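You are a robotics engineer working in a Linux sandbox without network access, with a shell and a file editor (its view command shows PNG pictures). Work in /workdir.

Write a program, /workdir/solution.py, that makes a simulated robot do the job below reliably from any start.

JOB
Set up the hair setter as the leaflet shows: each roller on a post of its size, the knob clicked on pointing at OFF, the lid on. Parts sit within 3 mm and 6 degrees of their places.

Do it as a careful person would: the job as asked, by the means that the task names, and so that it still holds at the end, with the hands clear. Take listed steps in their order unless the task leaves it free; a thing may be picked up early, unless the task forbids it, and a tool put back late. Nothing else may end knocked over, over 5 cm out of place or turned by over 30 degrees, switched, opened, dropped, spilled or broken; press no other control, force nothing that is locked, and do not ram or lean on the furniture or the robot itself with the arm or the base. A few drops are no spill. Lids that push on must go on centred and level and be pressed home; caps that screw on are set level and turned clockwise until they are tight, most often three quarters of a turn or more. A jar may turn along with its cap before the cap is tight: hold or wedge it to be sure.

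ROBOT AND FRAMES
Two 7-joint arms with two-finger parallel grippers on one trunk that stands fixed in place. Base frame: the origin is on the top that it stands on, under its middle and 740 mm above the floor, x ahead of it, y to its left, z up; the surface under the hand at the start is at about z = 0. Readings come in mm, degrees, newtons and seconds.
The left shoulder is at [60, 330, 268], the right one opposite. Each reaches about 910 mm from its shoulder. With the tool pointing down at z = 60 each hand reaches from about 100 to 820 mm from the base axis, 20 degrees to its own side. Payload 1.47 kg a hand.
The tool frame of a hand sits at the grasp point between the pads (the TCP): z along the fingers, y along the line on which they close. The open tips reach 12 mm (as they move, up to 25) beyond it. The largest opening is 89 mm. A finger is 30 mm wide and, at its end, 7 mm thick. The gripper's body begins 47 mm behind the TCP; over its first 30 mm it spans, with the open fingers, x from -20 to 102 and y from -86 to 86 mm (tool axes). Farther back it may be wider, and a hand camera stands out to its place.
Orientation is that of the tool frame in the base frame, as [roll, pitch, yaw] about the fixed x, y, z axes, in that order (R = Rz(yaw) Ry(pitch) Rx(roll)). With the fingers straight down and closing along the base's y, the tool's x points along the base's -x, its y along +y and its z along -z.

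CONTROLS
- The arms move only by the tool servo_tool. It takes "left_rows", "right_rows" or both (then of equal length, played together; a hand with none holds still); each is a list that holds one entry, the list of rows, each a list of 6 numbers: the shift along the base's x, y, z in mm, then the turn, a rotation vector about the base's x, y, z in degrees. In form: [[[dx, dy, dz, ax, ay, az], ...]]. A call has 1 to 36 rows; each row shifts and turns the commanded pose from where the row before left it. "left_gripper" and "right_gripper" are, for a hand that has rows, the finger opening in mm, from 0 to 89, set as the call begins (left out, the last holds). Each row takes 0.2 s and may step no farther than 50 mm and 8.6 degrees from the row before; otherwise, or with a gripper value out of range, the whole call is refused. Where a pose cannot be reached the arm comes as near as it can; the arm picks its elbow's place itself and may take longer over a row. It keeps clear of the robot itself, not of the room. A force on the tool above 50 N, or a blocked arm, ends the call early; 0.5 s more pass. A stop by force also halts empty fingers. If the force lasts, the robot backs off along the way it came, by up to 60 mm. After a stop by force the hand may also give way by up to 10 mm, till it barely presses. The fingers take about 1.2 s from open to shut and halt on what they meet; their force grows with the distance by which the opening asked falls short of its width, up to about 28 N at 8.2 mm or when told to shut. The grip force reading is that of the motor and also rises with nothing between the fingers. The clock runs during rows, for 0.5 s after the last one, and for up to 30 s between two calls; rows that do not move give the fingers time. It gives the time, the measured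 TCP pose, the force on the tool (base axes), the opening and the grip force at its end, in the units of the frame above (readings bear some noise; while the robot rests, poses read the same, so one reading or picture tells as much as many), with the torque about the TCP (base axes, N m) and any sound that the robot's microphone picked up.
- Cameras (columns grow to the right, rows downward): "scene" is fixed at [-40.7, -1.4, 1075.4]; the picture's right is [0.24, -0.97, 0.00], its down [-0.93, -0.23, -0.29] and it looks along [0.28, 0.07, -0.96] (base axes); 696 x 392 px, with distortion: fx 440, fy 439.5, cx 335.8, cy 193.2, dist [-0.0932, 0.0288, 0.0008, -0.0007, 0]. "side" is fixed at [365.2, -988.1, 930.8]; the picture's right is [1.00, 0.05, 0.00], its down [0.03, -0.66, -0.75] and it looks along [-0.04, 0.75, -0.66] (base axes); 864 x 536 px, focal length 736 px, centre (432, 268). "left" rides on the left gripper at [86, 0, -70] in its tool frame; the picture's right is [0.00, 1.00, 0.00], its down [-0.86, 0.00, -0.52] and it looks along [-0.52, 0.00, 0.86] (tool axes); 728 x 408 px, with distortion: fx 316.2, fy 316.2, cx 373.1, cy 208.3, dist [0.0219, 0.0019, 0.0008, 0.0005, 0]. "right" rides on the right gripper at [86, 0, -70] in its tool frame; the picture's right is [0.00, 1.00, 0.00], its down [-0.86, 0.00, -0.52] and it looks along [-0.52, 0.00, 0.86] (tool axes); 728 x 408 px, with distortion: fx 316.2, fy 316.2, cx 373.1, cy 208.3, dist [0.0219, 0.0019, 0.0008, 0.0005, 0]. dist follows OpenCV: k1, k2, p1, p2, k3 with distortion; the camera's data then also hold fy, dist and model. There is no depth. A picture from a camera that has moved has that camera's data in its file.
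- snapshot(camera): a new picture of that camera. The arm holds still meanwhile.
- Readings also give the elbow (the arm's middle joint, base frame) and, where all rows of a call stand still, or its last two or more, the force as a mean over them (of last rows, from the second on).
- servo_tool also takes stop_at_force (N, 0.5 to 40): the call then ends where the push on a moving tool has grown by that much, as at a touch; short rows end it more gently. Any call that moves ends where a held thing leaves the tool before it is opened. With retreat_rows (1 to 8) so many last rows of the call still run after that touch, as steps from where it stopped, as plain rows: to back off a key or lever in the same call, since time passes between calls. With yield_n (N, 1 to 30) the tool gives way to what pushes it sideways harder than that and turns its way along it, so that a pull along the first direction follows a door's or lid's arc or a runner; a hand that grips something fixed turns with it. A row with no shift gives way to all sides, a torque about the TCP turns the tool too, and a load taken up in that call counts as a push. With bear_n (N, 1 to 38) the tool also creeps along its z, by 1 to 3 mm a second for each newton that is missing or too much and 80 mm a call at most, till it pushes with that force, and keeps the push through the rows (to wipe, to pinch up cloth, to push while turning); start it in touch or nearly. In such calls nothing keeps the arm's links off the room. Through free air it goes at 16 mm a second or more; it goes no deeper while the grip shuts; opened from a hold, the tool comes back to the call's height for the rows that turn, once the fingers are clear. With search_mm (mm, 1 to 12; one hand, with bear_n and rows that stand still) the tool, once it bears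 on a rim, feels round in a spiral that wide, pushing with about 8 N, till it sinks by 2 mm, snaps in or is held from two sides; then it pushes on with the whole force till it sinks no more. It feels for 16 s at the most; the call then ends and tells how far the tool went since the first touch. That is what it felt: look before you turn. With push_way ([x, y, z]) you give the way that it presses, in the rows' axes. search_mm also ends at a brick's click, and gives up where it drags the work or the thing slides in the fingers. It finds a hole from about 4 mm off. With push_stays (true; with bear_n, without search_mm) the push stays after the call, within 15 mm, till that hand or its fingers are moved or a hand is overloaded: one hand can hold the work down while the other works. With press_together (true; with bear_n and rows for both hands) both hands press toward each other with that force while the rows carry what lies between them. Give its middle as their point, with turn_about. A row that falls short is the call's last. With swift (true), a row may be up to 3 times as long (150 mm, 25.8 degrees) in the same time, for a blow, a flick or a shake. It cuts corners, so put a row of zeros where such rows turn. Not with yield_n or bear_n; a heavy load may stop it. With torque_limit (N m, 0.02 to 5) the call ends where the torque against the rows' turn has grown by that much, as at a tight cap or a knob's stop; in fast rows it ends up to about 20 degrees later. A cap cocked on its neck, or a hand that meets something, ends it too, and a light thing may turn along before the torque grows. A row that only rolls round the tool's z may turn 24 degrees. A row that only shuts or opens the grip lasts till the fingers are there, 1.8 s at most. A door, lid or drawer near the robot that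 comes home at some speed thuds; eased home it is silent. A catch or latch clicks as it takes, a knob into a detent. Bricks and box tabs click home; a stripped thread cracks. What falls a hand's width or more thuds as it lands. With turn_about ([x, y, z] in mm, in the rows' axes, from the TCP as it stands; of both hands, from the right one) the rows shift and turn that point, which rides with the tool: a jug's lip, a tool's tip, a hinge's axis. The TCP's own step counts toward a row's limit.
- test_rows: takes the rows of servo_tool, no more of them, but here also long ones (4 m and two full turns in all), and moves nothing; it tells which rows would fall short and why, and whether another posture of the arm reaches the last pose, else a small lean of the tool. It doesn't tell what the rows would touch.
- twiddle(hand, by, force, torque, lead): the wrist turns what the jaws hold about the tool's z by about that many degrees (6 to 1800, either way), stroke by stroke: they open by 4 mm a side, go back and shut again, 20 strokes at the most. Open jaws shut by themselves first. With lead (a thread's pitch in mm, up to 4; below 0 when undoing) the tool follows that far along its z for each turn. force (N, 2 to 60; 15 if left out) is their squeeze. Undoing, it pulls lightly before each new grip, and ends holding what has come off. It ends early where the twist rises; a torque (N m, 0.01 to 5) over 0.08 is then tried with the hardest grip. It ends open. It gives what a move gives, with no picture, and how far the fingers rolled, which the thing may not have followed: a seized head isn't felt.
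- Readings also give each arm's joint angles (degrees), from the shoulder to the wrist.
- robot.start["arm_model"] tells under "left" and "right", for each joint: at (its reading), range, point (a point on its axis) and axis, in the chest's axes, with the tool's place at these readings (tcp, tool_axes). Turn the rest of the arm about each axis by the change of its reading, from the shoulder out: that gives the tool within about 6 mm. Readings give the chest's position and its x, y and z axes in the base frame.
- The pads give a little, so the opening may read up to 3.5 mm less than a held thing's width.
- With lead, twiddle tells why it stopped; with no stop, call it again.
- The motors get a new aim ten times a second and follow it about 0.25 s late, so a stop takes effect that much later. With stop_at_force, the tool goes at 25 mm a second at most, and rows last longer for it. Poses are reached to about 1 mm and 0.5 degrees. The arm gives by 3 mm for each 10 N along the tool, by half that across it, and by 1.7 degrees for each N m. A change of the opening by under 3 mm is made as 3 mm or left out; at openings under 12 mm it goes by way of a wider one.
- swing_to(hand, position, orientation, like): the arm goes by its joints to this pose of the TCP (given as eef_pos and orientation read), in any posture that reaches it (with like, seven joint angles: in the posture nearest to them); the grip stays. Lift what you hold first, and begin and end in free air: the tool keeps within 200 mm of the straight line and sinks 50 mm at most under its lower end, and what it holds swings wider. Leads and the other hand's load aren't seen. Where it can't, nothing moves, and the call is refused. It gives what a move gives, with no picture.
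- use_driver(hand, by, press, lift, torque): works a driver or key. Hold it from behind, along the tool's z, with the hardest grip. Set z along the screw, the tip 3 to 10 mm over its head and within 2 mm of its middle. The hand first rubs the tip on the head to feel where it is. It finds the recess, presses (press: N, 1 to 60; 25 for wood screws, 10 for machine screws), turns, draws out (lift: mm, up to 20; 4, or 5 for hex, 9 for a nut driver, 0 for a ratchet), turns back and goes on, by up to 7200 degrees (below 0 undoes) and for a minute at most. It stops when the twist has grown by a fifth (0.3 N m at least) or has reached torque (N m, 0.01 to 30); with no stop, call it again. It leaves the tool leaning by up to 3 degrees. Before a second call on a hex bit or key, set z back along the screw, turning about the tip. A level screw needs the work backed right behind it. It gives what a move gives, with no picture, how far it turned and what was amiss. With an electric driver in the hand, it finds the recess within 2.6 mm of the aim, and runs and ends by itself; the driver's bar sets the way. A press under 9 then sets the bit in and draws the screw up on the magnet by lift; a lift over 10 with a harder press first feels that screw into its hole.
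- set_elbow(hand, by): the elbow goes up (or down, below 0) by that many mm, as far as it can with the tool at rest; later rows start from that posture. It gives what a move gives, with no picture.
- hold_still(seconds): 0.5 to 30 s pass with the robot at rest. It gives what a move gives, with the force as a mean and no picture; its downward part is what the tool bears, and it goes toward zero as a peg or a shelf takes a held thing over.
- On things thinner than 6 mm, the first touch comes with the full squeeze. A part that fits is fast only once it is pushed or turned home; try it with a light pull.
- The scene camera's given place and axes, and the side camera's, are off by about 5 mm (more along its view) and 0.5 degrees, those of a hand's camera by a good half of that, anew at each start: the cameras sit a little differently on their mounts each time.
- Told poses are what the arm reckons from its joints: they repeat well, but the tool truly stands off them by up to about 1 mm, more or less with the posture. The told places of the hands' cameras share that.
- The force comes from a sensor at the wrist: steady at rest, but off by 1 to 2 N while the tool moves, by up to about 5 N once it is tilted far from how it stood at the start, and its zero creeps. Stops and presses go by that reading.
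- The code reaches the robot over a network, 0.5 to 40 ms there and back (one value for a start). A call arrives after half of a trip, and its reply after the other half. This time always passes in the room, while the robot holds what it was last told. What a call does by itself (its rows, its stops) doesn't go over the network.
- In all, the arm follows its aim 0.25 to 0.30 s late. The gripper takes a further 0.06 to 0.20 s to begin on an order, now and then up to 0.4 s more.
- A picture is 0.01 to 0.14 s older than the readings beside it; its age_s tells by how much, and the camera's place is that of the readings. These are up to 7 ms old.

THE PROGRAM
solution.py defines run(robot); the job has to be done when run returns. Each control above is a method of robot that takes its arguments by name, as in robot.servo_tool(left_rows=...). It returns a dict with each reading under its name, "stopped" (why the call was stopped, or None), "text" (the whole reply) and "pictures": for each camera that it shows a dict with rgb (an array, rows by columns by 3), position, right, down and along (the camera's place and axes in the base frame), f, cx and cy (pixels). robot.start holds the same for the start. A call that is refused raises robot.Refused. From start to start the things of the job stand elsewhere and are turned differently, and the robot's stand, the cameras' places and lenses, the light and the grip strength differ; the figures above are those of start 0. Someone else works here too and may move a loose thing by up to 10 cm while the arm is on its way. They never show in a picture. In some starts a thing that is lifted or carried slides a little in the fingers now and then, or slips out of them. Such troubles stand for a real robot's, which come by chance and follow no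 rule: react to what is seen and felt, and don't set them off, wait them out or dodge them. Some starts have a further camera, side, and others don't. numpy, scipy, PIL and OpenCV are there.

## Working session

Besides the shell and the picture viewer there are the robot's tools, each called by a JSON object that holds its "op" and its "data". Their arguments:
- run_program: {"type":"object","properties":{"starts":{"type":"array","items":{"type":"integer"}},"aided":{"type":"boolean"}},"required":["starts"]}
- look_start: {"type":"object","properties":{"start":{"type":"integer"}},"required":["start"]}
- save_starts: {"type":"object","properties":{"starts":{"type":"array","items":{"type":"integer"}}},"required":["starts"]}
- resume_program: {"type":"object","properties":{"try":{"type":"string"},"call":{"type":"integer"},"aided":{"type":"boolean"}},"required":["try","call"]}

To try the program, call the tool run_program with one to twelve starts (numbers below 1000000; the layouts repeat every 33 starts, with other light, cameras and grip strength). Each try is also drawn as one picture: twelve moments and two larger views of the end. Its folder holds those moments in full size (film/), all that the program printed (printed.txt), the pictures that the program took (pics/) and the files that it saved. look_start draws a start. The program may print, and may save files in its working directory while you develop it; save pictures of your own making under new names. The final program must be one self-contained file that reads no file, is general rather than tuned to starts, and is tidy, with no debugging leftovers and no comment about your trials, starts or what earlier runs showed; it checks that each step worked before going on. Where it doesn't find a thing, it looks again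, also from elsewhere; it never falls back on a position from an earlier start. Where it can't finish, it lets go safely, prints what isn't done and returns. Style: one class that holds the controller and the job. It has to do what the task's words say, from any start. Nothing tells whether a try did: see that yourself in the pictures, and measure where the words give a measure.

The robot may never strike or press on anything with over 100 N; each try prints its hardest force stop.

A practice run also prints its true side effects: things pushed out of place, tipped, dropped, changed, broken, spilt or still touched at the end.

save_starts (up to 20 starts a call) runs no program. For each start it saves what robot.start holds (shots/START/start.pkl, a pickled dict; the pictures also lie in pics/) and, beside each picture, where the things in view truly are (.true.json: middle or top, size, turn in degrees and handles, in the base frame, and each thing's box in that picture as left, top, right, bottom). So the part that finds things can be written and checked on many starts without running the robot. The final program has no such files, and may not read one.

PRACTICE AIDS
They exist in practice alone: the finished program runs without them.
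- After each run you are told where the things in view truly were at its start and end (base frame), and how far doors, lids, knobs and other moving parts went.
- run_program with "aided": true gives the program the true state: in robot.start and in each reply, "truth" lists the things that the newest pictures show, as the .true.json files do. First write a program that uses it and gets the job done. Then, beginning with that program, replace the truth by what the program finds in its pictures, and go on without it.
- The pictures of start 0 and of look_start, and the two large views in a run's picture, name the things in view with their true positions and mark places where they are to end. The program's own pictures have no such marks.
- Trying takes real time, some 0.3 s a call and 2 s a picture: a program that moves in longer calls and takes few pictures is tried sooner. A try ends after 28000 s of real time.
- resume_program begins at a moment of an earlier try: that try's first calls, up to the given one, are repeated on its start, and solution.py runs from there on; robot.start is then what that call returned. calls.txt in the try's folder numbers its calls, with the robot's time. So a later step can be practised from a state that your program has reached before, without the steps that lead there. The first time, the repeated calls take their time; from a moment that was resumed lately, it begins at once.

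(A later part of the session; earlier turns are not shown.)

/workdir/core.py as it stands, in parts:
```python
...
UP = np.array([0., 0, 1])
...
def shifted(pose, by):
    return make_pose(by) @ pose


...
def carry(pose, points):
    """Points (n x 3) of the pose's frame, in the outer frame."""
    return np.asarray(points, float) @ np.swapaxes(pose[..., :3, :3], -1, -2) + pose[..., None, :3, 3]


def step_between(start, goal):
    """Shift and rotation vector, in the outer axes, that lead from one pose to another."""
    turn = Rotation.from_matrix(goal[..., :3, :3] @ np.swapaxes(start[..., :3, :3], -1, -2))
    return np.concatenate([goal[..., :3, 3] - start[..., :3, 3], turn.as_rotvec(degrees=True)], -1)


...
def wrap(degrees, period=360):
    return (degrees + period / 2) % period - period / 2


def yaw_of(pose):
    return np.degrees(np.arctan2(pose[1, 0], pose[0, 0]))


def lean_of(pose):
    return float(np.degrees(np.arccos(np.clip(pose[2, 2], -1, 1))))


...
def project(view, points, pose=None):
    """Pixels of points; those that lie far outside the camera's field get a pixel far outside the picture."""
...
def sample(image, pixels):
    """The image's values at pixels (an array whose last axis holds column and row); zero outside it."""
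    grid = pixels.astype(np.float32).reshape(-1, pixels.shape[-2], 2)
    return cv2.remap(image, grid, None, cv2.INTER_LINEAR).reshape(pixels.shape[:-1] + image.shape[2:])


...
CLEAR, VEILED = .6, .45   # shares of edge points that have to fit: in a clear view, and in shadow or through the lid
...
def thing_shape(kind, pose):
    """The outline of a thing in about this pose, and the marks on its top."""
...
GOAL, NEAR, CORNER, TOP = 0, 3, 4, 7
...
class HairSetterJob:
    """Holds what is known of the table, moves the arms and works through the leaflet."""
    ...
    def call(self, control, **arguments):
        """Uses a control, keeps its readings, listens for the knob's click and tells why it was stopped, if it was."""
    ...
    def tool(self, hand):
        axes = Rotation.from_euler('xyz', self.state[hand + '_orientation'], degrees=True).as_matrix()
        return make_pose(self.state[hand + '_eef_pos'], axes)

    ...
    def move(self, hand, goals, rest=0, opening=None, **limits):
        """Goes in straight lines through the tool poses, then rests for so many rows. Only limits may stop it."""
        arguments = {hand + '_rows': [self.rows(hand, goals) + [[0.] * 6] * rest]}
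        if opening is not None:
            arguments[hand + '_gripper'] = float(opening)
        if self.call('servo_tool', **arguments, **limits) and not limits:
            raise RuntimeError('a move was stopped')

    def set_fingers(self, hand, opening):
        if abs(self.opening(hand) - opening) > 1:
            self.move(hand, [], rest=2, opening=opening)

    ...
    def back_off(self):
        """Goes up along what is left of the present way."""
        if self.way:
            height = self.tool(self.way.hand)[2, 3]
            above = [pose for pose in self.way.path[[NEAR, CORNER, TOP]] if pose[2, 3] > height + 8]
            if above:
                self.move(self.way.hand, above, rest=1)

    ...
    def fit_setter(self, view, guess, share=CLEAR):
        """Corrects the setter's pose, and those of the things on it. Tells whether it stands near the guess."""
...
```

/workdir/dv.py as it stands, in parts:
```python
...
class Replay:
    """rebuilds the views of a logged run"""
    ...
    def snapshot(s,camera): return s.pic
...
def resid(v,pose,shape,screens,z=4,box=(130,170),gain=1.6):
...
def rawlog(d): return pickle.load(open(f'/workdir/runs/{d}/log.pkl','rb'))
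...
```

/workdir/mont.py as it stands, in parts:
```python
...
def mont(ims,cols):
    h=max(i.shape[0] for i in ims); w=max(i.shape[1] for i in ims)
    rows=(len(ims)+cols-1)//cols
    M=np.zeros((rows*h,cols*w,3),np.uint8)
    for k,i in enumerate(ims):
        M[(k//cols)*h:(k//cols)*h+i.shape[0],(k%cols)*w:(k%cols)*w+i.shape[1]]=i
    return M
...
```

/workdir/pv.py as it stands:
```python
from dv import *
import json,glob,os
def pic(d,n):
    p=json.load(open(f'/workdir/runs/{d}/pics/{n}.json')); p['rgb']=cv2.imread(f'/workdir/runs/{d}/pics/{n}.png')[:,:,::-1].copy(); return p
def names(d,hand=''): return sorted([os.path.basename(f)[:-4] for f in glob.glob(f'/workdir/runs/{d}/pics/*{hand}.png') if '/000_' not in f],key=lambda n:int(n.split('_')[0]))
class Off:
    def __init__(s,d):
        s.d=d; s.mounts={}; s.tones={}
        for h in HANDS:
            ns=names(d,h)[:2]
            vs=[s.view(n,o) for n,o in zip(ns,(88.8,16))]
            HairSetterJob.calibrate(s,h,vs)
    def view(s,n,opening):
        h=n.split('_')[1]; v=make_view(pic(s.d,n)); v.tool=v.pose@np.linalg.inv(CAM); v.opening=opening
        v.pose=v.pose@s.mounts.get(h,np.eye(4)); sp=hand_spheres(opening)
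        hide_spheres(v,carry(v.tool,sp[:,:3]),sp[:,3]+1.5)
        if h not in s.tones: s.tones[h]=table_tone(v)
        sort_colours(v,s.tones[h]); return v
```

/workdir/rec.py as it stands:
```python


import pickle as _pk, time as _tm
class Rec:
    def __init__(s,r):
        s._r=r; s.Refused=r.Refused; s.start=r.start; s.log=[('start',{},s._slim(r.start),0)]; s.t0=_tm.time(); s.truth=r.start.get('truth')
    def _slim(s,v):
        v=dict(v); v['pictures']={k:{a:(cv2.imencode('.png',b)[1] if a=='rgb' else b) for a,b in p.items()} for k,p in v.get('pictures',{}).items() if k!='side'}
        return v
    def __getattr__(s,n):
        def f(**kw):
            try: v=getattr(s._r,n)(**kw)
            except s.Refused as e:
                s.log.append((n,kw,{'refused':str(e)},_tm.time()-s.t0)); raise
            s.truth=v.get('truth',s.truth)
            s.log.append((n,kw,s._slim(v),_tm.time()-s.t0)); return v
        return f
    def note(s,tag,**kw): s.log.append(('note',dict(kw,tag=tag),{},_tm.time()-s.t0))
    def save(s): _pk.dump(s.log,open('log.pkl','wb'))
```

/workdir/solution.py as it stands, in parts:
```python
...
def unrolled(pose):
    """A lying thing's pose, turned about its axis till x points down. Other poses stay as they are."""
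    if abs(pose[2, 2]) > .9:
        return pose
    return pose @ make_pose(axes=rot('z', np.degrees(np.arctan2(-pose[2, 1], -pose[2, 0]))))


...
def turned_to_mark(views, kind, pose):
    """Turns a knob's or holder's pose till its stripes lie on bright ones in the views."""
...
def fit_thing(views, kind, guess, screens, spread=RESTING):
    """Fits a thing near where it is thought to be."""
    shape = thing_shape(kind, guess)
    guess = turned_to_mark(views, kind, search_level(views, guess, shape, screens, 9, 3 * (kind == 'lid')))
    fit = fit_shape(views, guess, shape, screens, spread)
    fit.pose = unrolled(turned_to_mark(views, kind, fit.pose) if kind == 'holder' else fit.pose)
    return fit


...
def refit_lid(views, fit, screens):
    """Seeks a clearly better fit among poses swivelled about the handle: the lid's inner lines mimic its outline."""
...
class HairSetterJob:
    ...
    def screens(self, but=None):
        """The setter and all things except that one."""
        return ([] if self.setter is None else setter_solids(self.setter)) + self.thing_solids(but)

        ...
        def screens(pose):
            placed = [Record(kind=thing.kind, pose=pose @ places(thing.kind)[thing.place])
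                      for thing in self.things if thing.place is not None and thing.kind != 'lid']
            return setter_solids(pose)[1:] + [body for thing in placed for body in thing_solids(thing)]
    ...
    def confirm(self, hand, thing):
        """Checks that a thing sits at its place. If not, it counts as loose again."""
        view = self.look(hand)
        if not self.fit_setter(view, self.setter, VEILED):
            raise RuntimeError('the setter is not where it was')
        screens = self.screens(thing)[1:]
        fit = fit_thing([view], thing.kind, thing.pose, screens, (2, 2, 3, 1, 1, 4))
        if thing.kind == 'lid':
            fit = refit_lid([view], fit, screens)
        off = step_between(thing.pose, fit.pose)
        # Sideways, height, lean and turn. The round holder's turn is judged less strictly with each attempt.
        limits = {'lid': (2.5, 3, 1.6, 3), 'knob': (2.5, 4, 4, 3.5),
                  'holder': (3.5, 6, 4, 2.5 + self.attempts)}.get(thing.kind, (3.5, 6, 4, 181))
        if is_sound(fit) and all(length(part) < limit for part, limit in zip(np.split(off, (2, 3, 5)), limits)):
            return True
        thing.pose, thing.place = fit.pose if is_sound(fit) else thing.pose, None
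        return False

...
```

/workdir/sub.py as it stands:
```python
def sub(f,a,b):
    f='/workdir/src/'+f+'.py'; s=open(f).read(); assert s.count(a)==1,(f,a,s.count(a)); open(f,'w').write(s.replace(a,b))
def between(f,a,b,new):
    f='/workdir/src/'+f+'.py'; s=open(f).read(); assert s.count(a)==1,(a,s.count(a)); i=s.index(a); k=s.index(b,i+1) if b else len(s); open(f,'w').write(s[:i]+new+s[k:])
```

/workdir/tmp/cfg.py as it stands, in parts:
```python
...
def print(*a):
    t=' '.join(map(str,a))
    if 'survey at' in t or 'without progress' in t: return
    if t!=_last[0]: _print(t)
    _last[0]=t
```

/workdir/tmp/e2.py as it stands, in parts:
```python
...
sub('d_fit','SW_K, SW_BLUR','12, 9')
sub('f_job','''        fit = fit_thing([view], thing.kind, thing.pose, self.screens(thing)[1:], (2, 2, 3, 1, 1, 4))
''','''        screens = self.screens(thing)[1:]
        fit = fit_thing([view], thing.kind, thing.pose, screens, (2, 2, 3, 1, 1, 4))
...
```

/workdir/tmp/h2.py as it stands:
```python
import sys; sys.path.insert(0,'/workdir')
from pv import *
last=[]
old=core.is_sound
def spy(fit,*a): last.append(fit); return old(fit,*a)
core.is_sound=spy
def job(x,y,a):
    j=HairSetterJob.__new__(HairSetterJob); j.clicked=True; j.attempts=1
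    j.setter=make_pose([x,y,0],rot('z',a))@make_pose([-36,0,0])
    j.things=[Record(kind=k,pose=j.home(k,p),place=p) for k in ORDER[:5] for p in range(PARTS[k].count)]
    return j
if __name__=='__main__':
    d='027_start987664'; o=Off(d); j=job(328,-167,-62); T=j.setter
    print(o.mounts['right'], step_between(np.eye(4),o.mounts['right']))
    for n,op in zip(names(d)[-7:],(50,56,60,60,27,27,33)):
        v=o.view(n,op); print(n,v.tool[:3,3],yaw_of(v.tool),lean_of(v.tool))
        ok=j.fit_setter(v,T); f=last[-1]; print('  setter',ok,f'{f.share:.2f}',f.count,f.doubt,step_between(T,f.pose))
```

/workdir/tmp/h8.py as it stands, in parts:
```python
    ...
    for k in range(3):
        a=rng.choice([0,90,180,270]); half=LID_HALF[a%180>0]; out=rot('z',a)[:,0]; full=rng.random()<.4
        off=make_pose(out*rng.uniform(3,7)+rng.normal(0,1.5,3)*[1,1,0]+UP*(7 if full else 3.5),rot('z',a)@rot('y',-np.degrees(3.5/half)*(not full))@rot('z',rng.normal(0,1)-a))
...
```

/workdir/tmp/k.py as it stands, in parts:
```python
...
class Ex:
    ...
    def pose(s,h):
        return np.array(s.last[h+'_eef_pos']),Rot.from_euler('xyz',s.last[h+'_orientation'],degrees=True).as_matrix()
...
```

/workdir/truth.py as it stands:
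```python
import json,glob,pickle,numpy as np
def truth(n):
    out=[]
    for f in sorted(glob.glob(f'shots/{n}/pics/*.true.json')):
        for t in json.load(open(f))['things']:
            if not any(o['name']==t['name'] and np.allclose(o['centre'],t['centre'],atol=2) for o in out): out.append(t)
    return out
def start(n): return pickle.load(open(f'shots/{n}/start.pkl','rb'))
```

```bash
cd /workdir; sed -i 's/LID_HALF\[a%180>0\]/LID_HALF[int(a%180>0)]/' tmp/h8.py; export OMP_NUM_THREADS=1; python tmp/h8.py 0 > tmp/o1.txt & python tmp/h8.py 1 > tmp/o2.txt; wait; cat tmp/o1.txt tmp/o2.txt
```

```text
start201 False 0.60 [ 0.1 -0.5  0.4 -0.   0.1 -0.3] |  10.2 1.1 |  2.4 0.9 |  2.1 0.8
start204 True 0.86 [-1.2  0.3 -0.1 -0.1  0.2 -0.1] |  6.8 5.2 |  0.2 0.3 |  0.1 0.1
start210 True 0.99 [ 0.1  0.7 -0.   0.1 -0.  -0. ] |  0.2 0.1 |  0.1 0.1 |  0.0 0.0
start214 True 0.96 [-0.3  0.7 -0.3 -0.3 -0.1  0. ] |  0.0 0.0 |  0.1 0.0 |  0.2 0.2
start220 True 0.97 [-0.5  0.5  0.1 -0.2  0.1  0.1] |  0.1 0.1 |  0.0 0.0 |  0.3 0.2
start230 True 0.98 [-0.2  0.7  0.1  0.3  0.1 -0. ] |  0.1 0.0 |  0.0 0.0 |  0.0 0.0
start264 True 0.98 [ 0.3  0.3 -0.3  0.  -0.4  0.1] |  0.0 0.0 |  0.1 0.0 |  0.0 0.0
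start269 True 0.93 [-0.7 -1.5 -0.  -0.5  0.5 -0.1] |  0.3 0.2 |  0.5 0.4 |  0.2 0.2
start272 True 0.96 [0.1 0.6 0.5 0.4 0.1 0. ] |  0.1 0.1 |  0.0 0.0 |  0.0 0.0
start275 True 0.96 [-1.1  0.1 -0.3  0.1  0.2  0.2] |  0.3 0.2 |  0.1 0.0 |  0.1 0.0
start279 True 0.92 [-0.5  0.  -0.  -0.4  0.4  0.2] |  0.1 0.0 |  0.6 0.5 |  0.1 0.0
start282 True 1.00 [ 0.6  0.3  0.4 -0.2  0.1 -0.1] |  0.1 0.0 |  0.0 0.0 |  0.2 0.4
start300 True 0.92 [ 1.5 -0.1  0.   0.4 -0.7  0.1] |  0.2 0.1 |  0.3 0.2 |  0.2 0.1
start318 True 0.93 [ 0.7  0.9  0.2  0.1 -0.  -0. ] |  0.0 0.0 |  0.3 0.2 |  0.1 0.1
start321 True 0.97 [ 1.3  0.9 -0.2  0.4 -0.3  0.1] |  0.0 0.0 |  0.3 0.2 |  0.3 0.2
start323 True 0.93 [ 1.1  0.9 -0.1  0.4 -0.3 -0.1] |  0.1 0.2 |  0.3 0.3 |  0.3 0.2
start325 True 0.97 [ 0.   0.3 -0.2 -0.4 -0.1  0.1] |  0.1 0.0 |  0.0 0.0 |  0.0 0.0
start327 True 0.91 [-0.9  0.4  0.1 -0.   0.4  0. ] |  0.1 0.0 |  6.2 4.7 |  0.2 0.2
start325 True 0.99 [ 0.6 -0.5 -0.1 -0.4  0.1  0.1] |  0.3 0.2 |  0.0 0.1 |  0.0 0.1
start1001 True 0.84 [-0.7  0.1 -0.   0.2  0.1  0.3] |  0.2 0.2 |  0.1 0.0 |  0.3 0.3
start12358 True 0.98 [ 0.7  0.4 -0.1 -0.4 -0.1  0.1] |  0.0 0.0 |  0.2 0.2 |  0.1 0.2
start2351 True 0.92 [ 0.5  0.7  0.3  0.1  0.2 -0.1] |  0.3 0.2 |  0.8 0.4 |  0.2 0.2
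start40404 True 0.96 [ 0.3  0.  -0.7 -0.5  0.   0. ] |  0.2 0.1 |  0.2 0.2 |  0.0 0.0
start5083 True 0.86 [-0.6  0.5 -0.3 -0.3  0.4 -0. ] |  0.6 0.3 |  0.1 0.1 |  0.5 0.3
start7919 True 0.95 [ 0.3 -0.1 -0.1 -0.1  0.  -0.1] |  0.0 0.0 |  0.1 0.0 |  0.3 0.3
start202 True 0.96 [ 0.4  0.5  0.  -0.2  0.2  0. ] |  0.0 0.1 |  0.0 0.1 |  0.1 0.1
start207 True 0.93 [-1.2  0.3 -0.3  0.3  0.6 -0.3] |  0.2 0.2 |  0.4 0.4 |  0.0 0.0
start212 True 0.94 [ 1.   0.7 -0.  -0.1 -0.  -0. ] |  0.0 0.0 |  0.1 0.0 |  0.0 0.0
start218 True 0.97 [ 0.5  1.1 -0.2  0.6 -0.1 -0.1] |  0.1 0.1 |  10.4 0.4 |  0.1 0.0
start226 True 0.92 [ 1.   0.1 -0.4  0.1 -0.2 -0.1] |  0.1 0.1 |  0.1 0.1 |  0.1 0.1
start232 True 0.96 [ 0.7  0.8  0.1  0.  -0.1 -0. ] |  0.4 0.4 |  0.2 0.1 |  0.1 0.1
start266 True 0.94 [-0.1 -0.2 -0.6 -0.3  0.2  0.2] |  0.0 0.0 |  0.6 0.5 |  0.1 0.0
start271 True 0.96 [ 1.   0.1 -0.1 -0.3 -0.3  0. ] |  0.6 0.3 |  0.1 0.1 |  0.1 0.1
start274 True 0.93 [-0.1  0.7  0.   0.1  0.2  0.1] |  1.5 0.5 |  0.1 0.0 |  0.1 0.0
start277 True 0.93 [ 0.5  0.9  0.1  0.  -0.1  0.1] |  0.4 0.4 |  0.2 0.1 |  0.1 0.1
start281 True 0.93 [-0.   0.1 -0.1 -0.2  0.3  0.1] |  0.1 0.1 |  0.1 0.1 |  0.1 0.1
start283 True 0.92 [ 0.4 -0.2  0.9 -0.4  0.5 -0. ] |  0.0 0.0 |  0.0 0.0 |  0.0 0.0
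start304 True 0.97 [ 0.4  0.3 -0.6  0.3  0.2 -0.1] |  0.1 0.1 |  0.1 0.1 |  0.2 0.1
start320 True 0.93 [-0.5  0.6 -0.   0.3 -0.2  0.2] |  0.1 0.1 |  4.7 1.7 |  3.3 1.5
start322 True 0.96 [0.2 0.6 0.1 0.3 0.3 0.1] |  0.1 0.0 |  5.5 0.6 |  0.4 0.3
start324 True 0.99 [-0.7  0.7  0.   0.1  0.3  0.1] |  0.2 0.1 |  0.1 0.1 |  0.1 0.1
start326 True 0.77 [-0.   1.1  1.2 -0.8 -0.3  0.1] |  0.2 0.1 |  6.0 5.2 |  0.4 0.3
start328 True 0.98 [ 0.   0.8  0.2  0.1  0.1 -0.1] |  0.1 0.0 |  0.1 0.0 |  0.0 0.0
start358 True 0.96 [ 0.6 -0.2 -0.3 -0.1 -0.2  0.1] |  3.4 3.0 |  0.1 0.1 |  0.4 0.5
start123462 True 0.95 [ 0.5  0.4  0.3  0.2  0.2 -0.1] |  0.2 0.1 |  0.0 0.0 |  0.6 0.4
start23456 True 0.96 [ 0.1  0.6 -0.1  0.2  0.1 -0. ] |  0.0 0.0 |  5.8 0.3 |  0.1 0.1
start314180 True 0.82 [-0.1 -0.3 -0.1 -0.   0.3 -0.1] |  7.1 5.3 |  1.7 1.0 |  7.5 5.4
start500002 True 0.89 [ 0.6  0.2  0.  -0.3  0.   0. ] |  0.1 0.1 |  0.0 0.0 |  0.1 0.1
start77777 True 0.91 [ 0.7  0.6  0.2 -0.2 -0.1  0. ] |  0.3 0.2 |  0.4 0.1 |  0.1 0.0
start987664 False 0.99 [ 7.4 -1.7  6.4  0.  -3.4 -0. ] |  0.0 0.0 |  0.3 0.3 |  0.3 0.4
```

```bash
cd /workdir; cat > tmp/e3.py <<'E'
import sys; sys.path.insert(0,'/workdir')
from sub import *
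sub('f_job','''        screens = self.screens(thing)[1:]
        fit = fit_thing([view], thing.kind, thing.pose, screens, (2, 2, 3, 1, 1, 4))
        if thing.kind == 'lid':
            fit = refit_lid([view], fit, screens)
''','''        fit = fit_thing([view], thing.kind, thing.pose, self.screens(thing)[1:], (2, 2, 3, 1, 1, 4))
''')
sub('d_fit','''    fit.pose = unrolled(turned_to_mark(views, kind, fit.pose) if kind == 'holder' else fit.pose)
    return fit
''','''    fit.pose = unrolled(turned_to_mark(views, kind, fit.pose) if kind == 'holder' else fit.pose)
    return refit_lid(views, fit, screens) if kind == 'lid' and guess[2, 3] > 20 else fit
''')
E
python tmp/e3.py; ./build.sh; sed -n '/^class Rec/,$p' runs/022_start148/solution.py | tail -60; cat build.sh; ls tmp/*tail* 2>/dev/null; grep -n "" runs/027_start40404/calls.txt | tail -75 | awk '{printf "%s %s; ",$1,$4}'; ls runs/027_start40404/pics/*.png | tail -18
```

```text
class Rec:
    def __init__(s,r):
        s._r=r; s.Refused=r.Refused; s.start=r.start; s.log=[('start',{},s._slim(r.start),0)]; s.t0=_tm.time(); s.truth=r.start.get('truth')
    def _slim(s,v):
        v=dict(v); v['pictures']={k:{a:(cv2.imencode('.png',b)[1] if a=='rgb' else b) for a,b in p.items()} for k,p in v.get('pictures',{}).items() if k!='side'}
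        return v
    def __getattr__(s,n):
        def f(**kw):
            try: v=getattr(s._r,n)(**kw)
            except s.Refused as e:
                s.log.append((n,kw,{'refused':str(e)},_tm.time()-s.t0)); raise
            s.truth=v.get('truth',s.truth)
            s.log.append((n,kw,s._slim(v),_tm.time()-s.t0)); return v
        return f
    def note(s,tag,**kw): s.log.append(('note',dict(kw,tag=tag),{},_tm.time()-s.t0))
    def save(s): _pk.dump(s.log,open('log.pkl','wb'))
import sys as _sys, copy as _cp, traceback as _tb
class Dbg(HairSetterJob):
    extra=()
    def step(s):
        s.robot.note('step',job=_cp.deepcopy({k:v for k,v in vars(s).items() if k not in('robot','state')}))
        n=sum(t.place is not None for t in s.things)
        if n in s.extra and not s.load: s.extra=[e for e in s.extra if e!=n]; raise RuntimeError('forced')
        r=super().step()
        if not r: print('  step without progress',len(s.robot.log),s.steps_left()[:1])
        return r
    def survey(s):
        if s.setter is not None: print('  survey at',len(s.robot.log),s.state['t'])
        s.robot.note('survey',job=_cp.deepcopy({k:v for k,v in vars(s).items() if k not in('robot','state')}))
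        super().survey()
def _wrap(robot):
    global is_sound
    old=is_sound
    def is_sound(fit,*a):
        f=_sys._getframe(1); loc=f.f_locals
        kind=getattr(loc.get('other') or loc.get('thing'),'kind',None)
        if not getattr(fit,'noted',0): robot.note('fit',where=f.f_code.co_name,kind=kind,main=loc.get('other') is loc.get('thing'),**vars(fit))
        fit.noted=1
        return old(fit,*a)
def run(robot):
    robot=Rec(robot); _wrap(robot); j=Dbg(robot)
    try: j.work()
    except Exception: print(_tb.format_exc()[-900:])
    print('t',j.state['t'],'real',round(_tm.time()-robot.t0)); robot.save()
class Hard(Dbg):
    def move(s,hand,goals,*a,**k):
        super().move(hand,goals,*a,**k)
        if k.get('stop_at_force')==10: print(s.state['stopped'],s.state[hand+'_wrist_force'],s.clicked,s.tool(hand)[:3,3])
    def steps_left(s): return [k for k in super().steps_left() if k=='knob']
    def click_knob(s):
        r=super().click_knob(); s.clicked=False; s.__class__=Again; Dbg0.click_knob(s); s.clicked=True; return r
class Again(Dbg):
    def move(s,hand,goals,*a,**k):
        super().move(hand,goals,*a,**k)
        if 'bear_n' in k or k.get('stop_at_force')==10: print('again',s.state['stopped'],s.state[hand+'_wrist_force'],s.clicked,s.tool(hand)[:3,3])
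    def steps_left(s): return []
Dbg0=Dbg; Dbg=Hard
#!/bin/bash
# build.sh [dev-tail files]: solution.py from the parts; core.py is the importable copy
cd /workdir; cat src/[a-z]_*.py > core.py; cat core.py "$@" > solution.py
262:262 servo_tool; 263:263 swing_to; 264:264 servo_tool; 265:265 snapshot; 266:266 test_rows; 267:267 servo_tool; 268:268 snapshot; 269:269 servo_tool; 270:270 servo_tool; 271:271 servo_tool; 272:272 swing_to; 273:273 swing_to; 274:274 servo_tool; 275:275 snapshot; 276:276 test_rows; 277:277 servo_tool; 278:278 snapshot; 279:279 servo_tool; 280:280 servo_tool; 281:281 servo_tool; 282:282 snapshot; 283:283 swing_to; 284:284 servo_tool; 285:285 servo_tool; 286:286 snapshot; 287:287 servo_tool; 288:288 servo_tool; 289:289 servo_tool; 290:290 servo_tool; 291:291 servo_tool; 292:292 servo_tool; 293:293 swing_to; 294:294 servo_tool; 295:295 snapshot; 296:296 test_rows; 297:297 servo_tool; 298:298 snapshot; 299:299 servo_tool; 300:300 servo_tool; 301:301 servo_tool; 302:302 swing_to; 303:303 swing_to; 304:304 servo_tool; 305:305 snapshot; 306:306 test_rows; 307:307 servo_tool; 308:308 snapshot; 309:309 servo_tool; 310:310 servo_tool; 311:311 servo_tool; 312:312 snapshot; 313:313 swing_to; 314:314 swing_to; 315:315 servo_tool; 316:316 swing_to; 317:317 servo_tool; 318:318 snapshot; 319:319 test_rows; 320:320 servo_tool; 321:321 snapshot; 322:322 servo_tool; 323:323 servo_tool; 324:324 servo_tool; 325:325 swing_to; 326:326 servo_tool; 327:327 snapshot; 328:328 test_rows; 329:329 servo_tool; 330:330 snapshot; 331:331 servo_tool; 332:332 servo_tool; 333:333 servo_tool; 334:334 servo_tool; 335:335 snapshot; 336:336 swing_to; runs/027_start40404/pics/293_left.png
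runs/027_start40404/pics/297_left.png
runs/027_start40404/pics/301_left.png
runs/027_start40404/pics/304_left.png
runs/027_start40404/pics/312_left.png
runs/027_start40404/pics/315_left.png
runs/027_start40404/pics/319_left.png
runs/027_start40404/pics/324_left.png
runs/027_start40404/pics/333_left.png
runs/027_start40404/pics/336_left.png
runs/027_start40404/pics/344_left.png
runs/027_start40404/pics/347_left.png
runs/027_start40404/pics/351_left.png
runs/027_start40404/pics/358_right.png
runs/027_start40404/pics/361_right.png
runs/027_start40404/pics/367_right.png
runs/027_start40404/pics/370_right.png
runs/027_start40404/pics/375_right.png
```

```bash
cd /workdir; cat > tmp/h9.py <<'E'
import sys; sys.path.insert(0,'/workdir/tmp')
from h2 import *
from truth import truth
d='027_start40404'; b=[t for t in truth(40404%33) if 'base' in t['name']][0]; print(b['centre'],b['yaw'])
o=Off(d); j=job(*b['centre'][:2],b['yaw']); j.things=j.things[:13]; ims=[]
for n,op in (('312_left',28.5),('315_left',28.5),('319_left',36),('324_left',36),('333_left',64),('344_left',49),('351_left',56),('358_right',42),('367_right',27),('375_right',34)):
    v=o.view(n,op); ok=j.fit_setter(v,j.setter,VEILED); f0=last[-1]; k=j.things[-1]
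    try:
        f=fit_thing([v],'knob',k.pose,j.screens(k)[1:],(2,2,3,1,1,4)); print(n,ok,f'{f0.share:.2f} {yaw_of(j.setter):.1f} | {f.share:.2f}',f.count,step_between(k.pose,f.pose),f.doubt[5].round(2),v.tool[:3,3],lean_of(v.tool))
        ims.append(resid(v,f.pose,thing_shape('knob',k.pose),[],z=3,box=(110,110)))
    except Exception as e: print(n,'-')
cv2.imwrite('tmp/h3.png',mont(ims,5))
E
OMP_NUM_THREADS=1 python tmp/h9.py
```

```text
[233.0, -90.0, 46.0] 165.0
312_left True 0.98 165.7 | 0.33 28 [ -1.27 -11.16   0.32  -0.22   0.   170.21] 2.47 [143.63 -25.81 200.43] 179.90310446437638
315_left True 0.86 165.7 | 0.35 28 [   6.92   -8.31   -1.46    0.11    0.13 -168.89] 1.99 [145.79 -23.75 103.83] 179.51117591782779
319_left True 0.98 165.7 | 0.98 83 [ 1.07  0.12  2.79 -0.08 -0.15  0.9 ] 1.59 [144.42 -23.87 200.06] 179.74760939506592
324_left True 0.94 165.7 | 1.00 85 [ 0.92  0.13  1.25  0.09 -0.38  0.47] 1.4 [144.97 -23.48 121.65] 179.78567320765117
333_left True 0.78 165.5 | 0.00 0 [0. 0. 0. 0. 0. 0.] 4.0 [ 293.36 -338.01  200.95] 164.84218748987453
333_left -
344_left True 0.85 165.6 | 1.00 85 [ 0.53 -0.95  0.41  0.18  0.01  2.87] 1.56 [ 122.65 -100.73  200.62] 165.25863092210503
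351_left True 0.80 165.6 | 0.99 84 [ 0.26 -0.7  -0.22 -0.   -0.12  4.21] 1.54 [ 119.86 -100.53  200.44] 165.26444486016277
358_right True 0.74 164.9 | 0.00 0 [0. 0. 0. 0. 0. 0.] 4.0 [ 429.21 -361.27  240.73] 179.69029819558108
358_right -
367_right True 0.84 164.9 | 0.97 77 [ 2.21 -0.35  0.66 -0.03  0.05  0.99] 2.38 [268.35 -98.18 241.04] 179.52454633973983
375_right True 0.85 164.9 | 0.95 75 [ 2.32 -0.47  0.83 -0.06  0.11  1.8 ] 2.46 [268.37 -99.59 240.93] 179.55512408109718
```

View /workdir/tmp/h3.png

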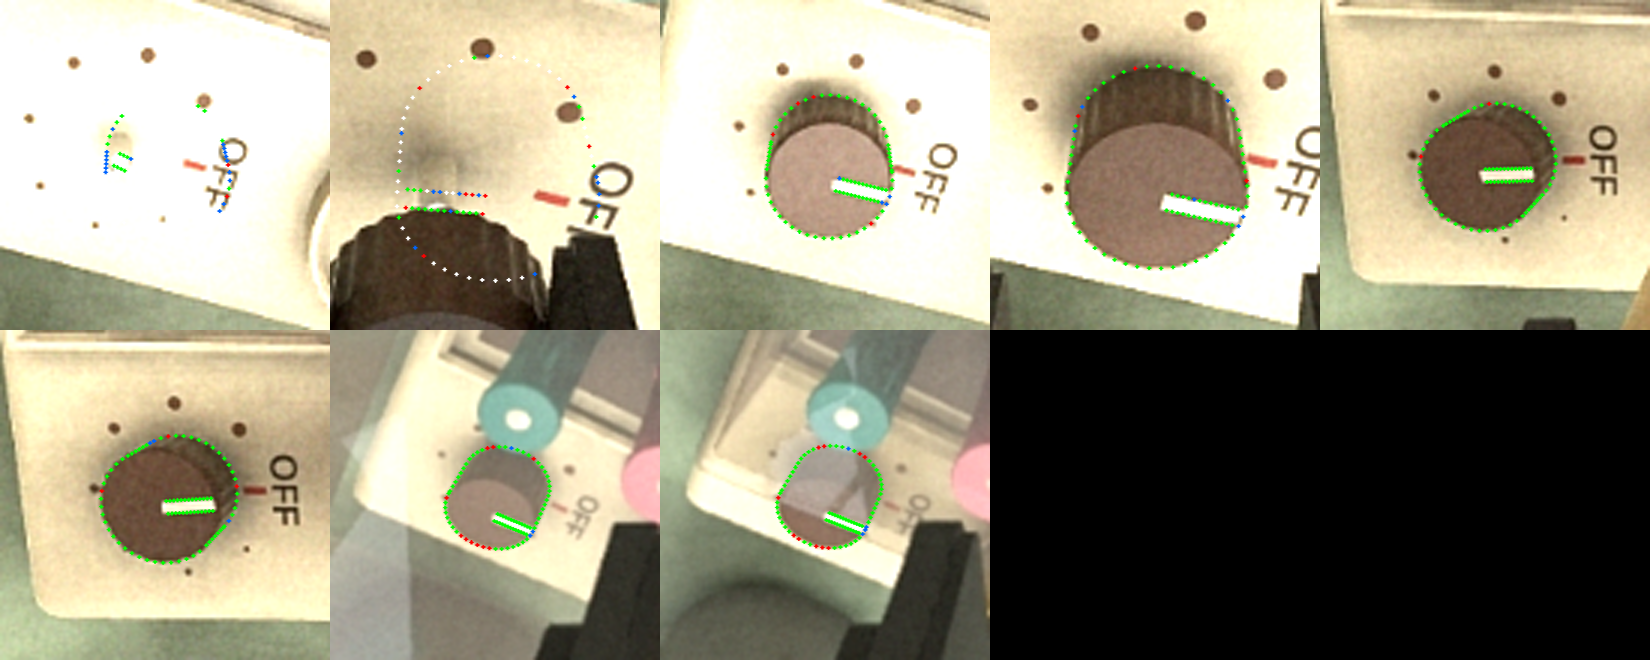

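```bash
cd /workdir; cat > tmp/h10.py <<'E'
import sys; sys.path.insert(0,'/workdir')
from pv import *
for f in sorted(glob.glob('runs/019_*/log.pkl')+glob.glob('runs/02[012]_*/log.pkl')):
    d=f.split('/')[1]; L=rawlog(d); j=HairSetterJob(Replay(L)); s=d[4:]; ky=None; pend=False; by=None
    for i,(n,a,v,_) in enumerate(L):
        for t in v.get('truth') or []:
            if 'base' in t['name']: by=t['yaw']
        for t in v.get('truth') or []:
            if 'knob' in t['name'] and n=='snapshot':
                ky=wrap(t['yaw']-by) if by is not None else None; kz=t['centre'][2]
                if pend: s+=f' => knob {ky} z{kz}'; pend=False
        if 'left_eef_pos' in v and n!='snapshot':
            h='left' if 'left_rows' in a else 'right'; T=j.tool(h); j.state=v
            if a.get('bear_n',0)>15 or a.get('stop_at_force')==10:
                if not pend: s+=f' knob {ky} z{kz} lean {lean_of(T):.0f}'
                pend=True; s+=f"\n     {a.get('bear_n')} y{a.get('yield_n')} {step_between(T,j.tool(h)).round(1)} {'snap' in v['text']} {v[h+'_wrist_force']} {v[h+'_torque']}"
    print(s)
E
OMP_NUM_THREADS=1 python tmp/h10.py
```

```text
start103 knob -2.0 z53.0 lean 180
     22 y3 [ 0.1  0.  -1.3 -0.6  0.  -0. ] True [-2.8, 2.5, 22.6] [0.07, 0.1, 0.02] => knob -2.0 z52.0
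start149 knob 2.0 z53.0 lean 180
     22 y3 [ 0.4 -0.9 -0.3 -0.1 -0.3  0.1] False [-1.4, 2.6, 20.8] [-0.02, 0.04, 0.04]
     38 y3 [-0.3  0.6 -0.9 -0.1 -0.2  0. ] True [-1.5, 2.0, 38.3] [0.06, 0.04, 0.03] => knob 0.0 z52.0
start150 knob -1.0 z53.0 lean 180
     22 y3 [ 0.2  0.3 -0.3 -0.6  0.1 -0. ] False [-1.4, 3.4, 21.9] [0.06, -0.02, 0.01]
     38 y3 [-0.4 -0.1 -1.   0.4 -0.2  0. ] True [-1.0, 1.5, 36.4] [0.01, -0.02, 0.0] => knob -1.0 z52.0
start151
start153 knob 2.0 z53.0 lean 180
     22 y3 [-0.2  0.3 -0.3  0.8 -0.3  0. ] False [-1.0, -3.7, 21.7] [-0.02, 0.01, -0.01]
     38 y3 [-0.1 -0.6 -1.   0.3 -0.2  0.1] True [-0.4, -3.1, 38.1] [0.01, -0.01, 0.01] => knob 1.0 z52.0
start155 knob -2.0 z53.0 lean 180
     22 y3 [ 1.6 -2.3 -0.4 -0.7 -0.6 -0. ] False [-1.8, 2.3, 21.3] [0.03, 0.15, -0.01]
     38 y3 [-0.2  0.7 -1.  -0.5 -0.3 -0. ] True [-1.0, 1.1, 36.7] [-0.01, 0.11, 0.0] => knob -3.0 z52.0
start156 knob 1.0 z53.0 lean 180
     22 y3 [ 0.6 -1.5 -0.5 -0.6 -0.6  0.1] False [-1.1, 2.5, 22.0] [0.08, 0.02, 0.0]
     38 y3 [-0.4  0.5 -0.8  0.  -0.2  0. ] True [-0.5, 1.1, 36.3] [-0.02, -0.04, -0.02] => knob 1.0 z52.0
start157 knob 1.0 z53.0 lean 180
     22 y3 [ 0.2 -0.5 -0.4  0.2 -0.4  0. ] False [-3.2, 0.5, 23.5] [0.1, 0.1, 0.0]
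     38 y3 [-0.5  0.1 -1.2 -0.2 -0.2 -0.1] True [-2.3, 0.8, 38.6] [0.2, 0.07, 0.02] => knob 0.0 z52.0
start158 knob 0.0 z53.0 lean 180
     22 y3 [ 0.1 -0.1 -0.3 -0.2 -0.6  0.1] False [-0.6, 1.6, 21.8] [0.17, 0.07, -0.01]
     38 y3 [-0.1  0.2 -1.1  0.3  0.1  0. ] True [-1.5, 2.0, 37.5] [0.14, 0.09, -0.01] => knob -1.0 z52.0
start159 knob -1.0 z53.0 lean 180
     22 y3 [-0.2  0.  -1.4 -0.2 -0.3 -0.1] True [-2.7, 3.1, 22.7] [0.01, 0.09, 0.0] => knob -1.0 z52.0
start160 knob 2.0 z53.0 lean 180
     22 y3 [ 0.8  0.7 -1.2  0.3 -0.5  0. ] True [-2.7, -1.6, 21.7] [0.03, 0.08, 0.03] => knob 1.0 z52.0
start162 knob -1.0 z53.0 lean 180
     22 y3 [-0.1  0.7 -1.6  0.1 -0.2  0. ] True [-2.6, -1.7, 22.6] [-0.09, 0.02, -0.02] => knob -1.0 z52.0
start133 knob -1.0 z53.0 lean 180
     22 y3 [ 0.2 -0.5 -1.1  0.3  0.1  0.1] True [-1.0, -1.5, 20.8] [0.0, 0.07, 0.0] => knob -1.0 z52.0
start136 knob 1.0 z53.0 lean 180
     22 y3 [ 0.6 -1.2 -1.3 -0.1  0.   0. ] True [-2.5, 3.0, 22.5] [-0.06, -0.01, 0.02] => knob 2.0 z52.0
start138 knob 1.0 z53.0 lean 180
     22 y3 [-0.1 -0.2 -0.8 -0.4 -0.6  0. ] True [-1.0, 2.1, 21.7] [0.2, 0.06, -0.03] => knob 0.0 z52.0
start141 knob -2.0 z53.0 lean 165
     22 y3 [-0.3  0.1 -1.7 -0.4 -0.7  0.1] True [-2.7, 0.9, 22.4] [0.07, -0.04, 0.0] => knob -1.0 z52.0
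start143 knob 0.0 z53.0 lean 180
     22 y3 [ 0.7 -1.3 -1.3 -0.3 -0.1  0. ] True [-1.2, 0.3, 20.5] [0.17, -0.02, 0.01] => knob -1.0 z52.0
start144 knob 1.0 z53.0 lean 180
     22 y3 [ 0.1 -0.4 -0.3 -0.7  0.2  0.2] False [1.0, 2.6, 20.6] [-0.01, 0.0, 0.0]
     38 y3 [ 0.2  0.4 -1.  -0.2  0.   0. ] True [0.1, 3.4, 39.2] [0.08, 0.01, -0.02] => knob 1.0 z52.0
start148 knob -1.0 z53.0 lean 180
     22 y3 [ 0.8 -1.2 -0.4 -0.2 -0.3  0. ] False [-1.8, 2.5, 22.0] [0.11, 0.04, 0.01]
     38 y3 [-0.5  0.1 -1.2  0.1  0.1 -0. ] True [-2.1, 2.1, 38.2] [0.11, 0.06, 0.02] => knob -1.0 z52.0
start152 knob 0.0 z53.0 lean 180
     22 y3 [ 1.3 -1.8 -0.4 -0.1  0.1  0. ] False [-0.4, 1.4, 20.9] [0.13, 0.05, -0.02]
     38 y3 [-0.1  0.4 -1.   0.2  0.4  0. ] True [-1.8, 2.4, 38.3] [0.19, -0.03, 0.01] => knob 0.0 z52.0
start154 knob -3.0 z53.0 lean 180
     22 y3 [ 2.4  0.8 -0.2  0.6 -0.4  0.1] False [-0.8, -1.6, 20.9] [-0.06, 0.14, 0.02]
     38 y3 [-0.5 -0.2 -1.1  0.1  0.3  0.1] True [-2.5, -1.0, 38.7] [-0.03, 0.23, -0.01] => knob -2.0 z52.0
start161 knob -1.0 z53.0 lean 180
     22 y3 [ 0.9 -2.2 -0.3 -0.2 -0.5  0.1] False [-1.4, 1.8, 22.0] [0.16, -0.04, 0.03]
     38 y3 [-0.7  0.5 -1.2 -0.2 -0.1 -0. ] True [-2.6, 1.6, 38.2] [0.2, 0.01, 0.03] => knob -2.0 z52.0
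start163 knob 0.0 z53.0 lean 180
     22 y3 [-0.1 -0.4 -1.2  0.7 -0.6 -0. ] True [-1.9, -1.4, 22.0] [-0.06, 0.11, 0.0] => knob 0.0 z52.0
start164 knob 2.0 z53.0 lean 180
     22 y3 [-0.1 -0.1 -1.6 -0.3 -0.5  0. ] True [-3.9, 0.7, 22.8] [-0.01, 0.06, 0.02] => knob 1.0 z52.0
start141 knob 1.0 z53.0 lean 165
     22 y3 [-0.2 -0.2 -1.4 -0.4 -0.4 -0.1] True [-1.0, 5.1, 23.0] [-0.14, -0.02, -0.02]
start148 knob 2.0 z52.0 lean 180
     22 y3 [-0.1  0.  -0.2 -0.7 -0.6  0. ] False [-1.4, 2.7, 22.0] [0.03, 0.11, 0.02]
     38 y3 [-0.2  0.2  0.  -0.3 -0.4  0.1] False [-0.5, 2.4, 37.6] [0.0, 0.16, 0.0]
start141 knob -2.0 z53.0 lean 165
     22 y3 [ 0.4 -0.6 -1.5 -0.7 -0.2 -0.2] True [-3.3, 1.1, 21.9] [-0.18, 0.08, -0.02] => knob -1.0 z52.0 knob -1.0 z52.0 lean 165
     22 y3 [-0.2  0.3 -0.4 -0.7 -0.5 -0. ] False [-0.3, 2.6, 21.7] [-0.12, -0.01, 0.02]
     38 y3 [ 0.3  1.  -0.3 -2.3  0.1 -0.1] False [-3.0, 0.3, 35.6] [-0.34, 0.08, 0.06]
     None yNone [ 0.1 -0.1  0.3 -0.1  0.1  0. ] False [-1.0, 0.3, 2.4] [0.0, 0.04, -0.01]
start148 knob -1.0 z53.0 lean 180
     22 y3 [ 0.  -0.1 -0.4 -0.2 -0.7  0. ] False [-1.6, 2.8, 21.9] [0.09, 0.04, 0.01]
     38 y3 [-0.3  0.3 -0.8 -0.  -0.2  0. ] True [-1.6, 2.3, 38.0] [0.07, 0.08, 0.01] => knob -1.0 z52.0 knob -1.0 z52.0 lean 180
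     22 y3 [ 0.   0.1 -0.1 -0.2 -0.1  0. ] False [-1.1, 0.7, 20.4] [0.03, 0.07, 0.01]
     38 y3 [-0.1 -0.1 -0.2 -0.  -0.3  0. ] False [-1.9, 2.0, 37.8] [0.08, 0.11, 0.01]
     None yNone [ 0.   0.   0.  -0.  -0.1  0. ] False [-2.2, 4.2, 42.9] [0.16, 0.12, 0.0]
```

```bash
cd /workdir; sed -n 276,296p runs/027_start40404/calls.txt; cat > tmp/h11.py <<'E'
import sys; sys.path.insert(0,'/workdir/tmp')
from h2 import *
from truth import truth
d='027_start40404'; b=[t for t in truth(40404%33) if 'base' in t['name']][0]
o=Off(d); j=job(*b['centre'][:2],b['yaw']); j.things=j.things[:13]; ims=[]
for n,op in (('319_left',36),('324_left',36),('344_left',49),('351_left',56)):
    v=o.view(n,op); ok=j.fit_setter(v,j.setter,VEILED); k=j.things[-1]
    f=fit_thing([v],'knob',k.pose,j.screens(k)[1:],(2,2,3,1,1,4))
    P=k.pose.copy(); P[:3,3]=f.pose[:3,3]
    g=np.stack(np.meshgrid(np.arange(-20,20,.1),-np.arange(-20,20,.1),[18.4]),-1)[:,:,0]
    im=sample(v.rgb[:,:,::-1].copy(),project(v,carry(P,g.reshape(-1,3)).reshape(400,400,3))).copy()
    for y in (184,216): cv2.line(im,(200,y),(360,y),(0,0,255),1)
    ims.append(im); print(n,yaw_of(turned_to_mark([v],'knob',P))-yaw_of(P))
cv2.imwrite('tmp/h3.png',mont(ims,4))
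E
OMP_NUM_THREADS=1 python tmp/h11.py
```

```text
276 389.6 s test_rows
277 391.1 s servo_tool
278 391.2 s snapshot
279 393.5 s servo_tool
280 394.9 s servo_tool
281 396.7 s servo_tool
282 396.7 s snapshot
283 398.1 s swing_to
284 399.1 s servo_tool
285 400.5 s servo_tool
286 400.5 s snapshot
287 402.4 s servo_tool
288 404.7 s servo_tool
289 407.7 s servo_tool
290 410.7 s servo_tool
291 412.4 s servo_tool
292 415.2 s servo_tool
293 417.4 s swing_to
294 418.4 s servo_tool
295 418.4 s snapshot
296 418.7 s test_rows
319_left 0.0
324_left -1.0
344_left 2.0
351_left 4.000000000000014
```

View /workdir/tmp/h3.png

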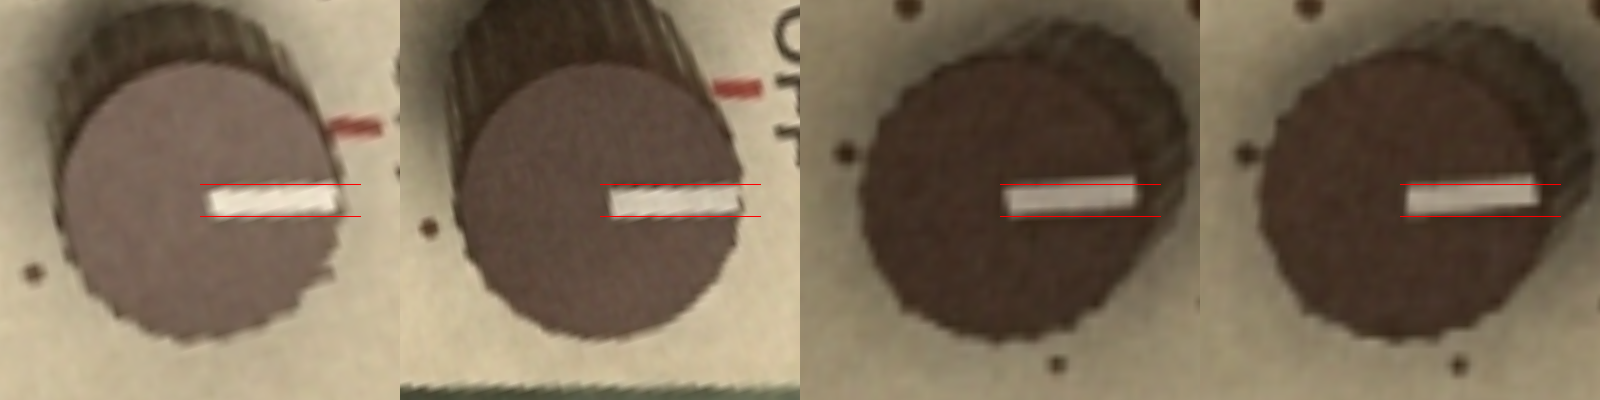

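```bash
cd /workdir; cat > tmp/k_tail.py <<'E'
class Hard(Dbg):
    def steps_left(s): return [k for k in super().steps_left() if k=='knob']
    def tell(s,hand,tag):
        tr=s.robot.snapshot(camera=hand)['truth']
        print(tag,[(t['name'][-4:],t['centre'],t['yaw']) for t in tr if 'knob' in t['name'] or 'base' in t['name']],round(yaw_of(s.tool(hand)),1),s.state['stopped'],s.state[hand+'_torque'],s.state[hand+'_wrist_force'],[l for l in s.state['text'].splitlines() if 'heard' in l])
    def click_knob(s):
        r=super().click_knob(); hand=s.way.hand; s.set_fingers(hand,40); s.tell(hand,'clicked')
        g=shifted(s.way.path[GOAL],UP*-13); s.move(hand,[shifted(g,UP*25)]); s.move(hand,[g],stop_at_force=4); s.set_fingers(hand,26); s.tell(hand,'gripped')
        for a in (3,3,-3,-3,-3,-3):
            s.call('servo_tool',**{hand+'_rows':[[[0,0,0,0,0,a/6]]*6]},torque_limit=.1); s.tell(hand,a)
        s.set_fingers(hand,40); s.back_off(); s.tell(hand,'end')
        return r
Dbg=Hard
E
./build.sh rec.py dbg_tail.py tmp/k_tail.py
```

```text
(no output)
```

{"op": "run_program", "data": {"starts": [40404], "aided": true}}

```text
start 40404: the program ran to its end; ended at 89 s after 66 calls; force stops 0; side effects: none; picture: runs/028_start40404/film.png
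truly, at the start (base frame, mm): hair setter base middle [233.0, -90.0, 46.0], turned 165.0 degrees; large roller middle [402.0, 247.0, 31.0], turned -164.0 degrees; large roller middle [291.0, 308.0, 31.0], turned 106.0 degrees; large roller middle [209.0, 254.0, 31.0], turned -99.0 degrees; large roller middle [96.0, 239.0, 31.0], turned -81.0 degrees; medium roller middle [113.0, 187.0, 31.0], turned -155.0 degrees; medium roller middle [365.0, 150.0, 31.0], turned 3.0 degrees; medium roller middle [412.0, 174.0, 31.0], turned 103.0 degrees; medium roller middle [212.0, 332.0, 31.0], turned -66.0 degrees; small roller middle [91.0, 91.0, 31.0], turned 35.0 degrees; small roller middle [435.0, 298.0, 31.0], turned -110.0 degrees; small roller middle [324.0, 217.0, 31.0], turned 170.0 degrees; small roller middle [264.0, 204.0, 31.0], turned -34.0 degrees; clip holder middle [294.0, -342.0, 21.0], turned 124.0 degrees; setter lid middle [429.0, -364.0, 48.0], turned -92.0 degrees; heat knob middle [224.0, -305.0, 9.0], turned -173.0 degrees
truly, at the end (base frame, mm): hair setter base middle [233.0, -90.0, 46.0], turned 165.0 degrees; large roller middle [402.0, 247.0, 31.0], turned -164.0 degrees; large roller middle [291.0, 308.0, 31.0], turned 106.0 degrees; large roller middle [209.0, 254.0, 31.0], turned -99.0 degrees; large roller middle [96.0, 239.0, 31.0], turned -81.0 degrees; medium roller middle [113.0, 187.0, 31.0], turned -155.0 degrees; medium roller middle [365.0, 150.0, 31.0], turned 3.0 degrees; medium roller middle [412.0, 174.0, 31.0], turned 103.0 degrees; medium roller middle [212.0, 332.0, 31.0], turned -66.0 degrees; small roller middle [91.0, 91.0, 31.0], turned 35.0 degrees; small roller middle [435.0, 298.0, 31.0], turned -110.0 degrees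; small roller middle [324.0, 217.0, 31.0], turned 170.0 degrees; small roller middle [264.0, 204.0, 31.0], turned -34.0 degrees; clip holder middle [294.0, -342.0, 21.0], turned 124.0 degrees; setter lid middle [429.0, -364.0, 48.0], turned -92.0 degrees; heat knob middle [144.0, -25.0, 52.0], turned 164.0 degrees
clicked [('base', [233.0, -90.0, 46.0], 165.0), ('knob', [144.0, -25.0, 52.0], 164.0)] -164.9 None [0.02, 0.04, 0.01] [0.2, -0.1, -0.1] []
gripped [('base', [233.0, -90.0, 46.0], 165.0), ('knob', [144.0, -25.0, 52.0], 164.0)] -165.1 None [0.01, 0.0, 0.03] [0.0, -0.1, 0.4] []
3 [('base', [233.0, -90.0, 46.0], 165.0), ('knob', [144.0, -25.0, 52.0], 164.0)] -164.9 stopped in row 3 (left hand): the torque grew by the amount asked; the commanded pose is now the measured one [0.0, 0.0, -0.01] [0.0, 0.1, 0.3] []
3 [('base', [233.0, -90.0, 46.0], 165.0), ('knob', [144.0, -25.0, 52.0], 164.0)] -164.9 stopped in row 2 (left hand): the torque grew by the amount asked; the commanded pose is now the measured one [0.02, 0.01, -0.02] [0.0, 0.0, 0.3] []
-3 [('base', [233.0, -90.0, 46.0], 165.0), ('knob', [144.0, -25.0, 52.0], 164.0)] -165.1 stopped in row 3 (left hand): the torque grew by the amount asked; the commanded pose is now the measured one [0.01, -0.01, -0.04] [0.2, 0.0, 0.1] []
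-3 [('base', [233.0, -90.0, 46.0], 165.0), ('knob', [144.0, -25.0, 52.0], 164.0)] -165.4 stopped in row 3 (left hand): the torque grew by the amount asked; the commanded pose is now the measured one [0.01, -0.01, -0.02] [0.2, -0.1, 0.1] []
-3 [('base', [233.0, -90.0, 46.0], 165.0), ('knob', [144.0, -25.0, 52.0], 164.0)] -165.6 stopped in row 3 (left hand): the torque grew by the amount asked; the commanded pose is now the measured one [-0.01, -0.02, -0.03] [0.1, 0.0, 0.0] []
-3 [('base', [233.0, -90.0, 46.0], 165.0), ('knob', [144.0, -25.0, 52.0], 164.0)] -165.8 stopped in row 3 (left hand): the torque grew by the amount asked; the commanded pose is now the measured one [-0.07, -0.02, 0.03] [-0.1, 0.7, 0.4] []
end [('base', [233.0, -90.0, 46.0], 165.0), ('knob', [144.0, -25.0, 52.0], 164.0)] -165.3 None [0.0, 0.03, 0.0] [0.1, -0.1, -0.2] []
t 88.5 real 75
```

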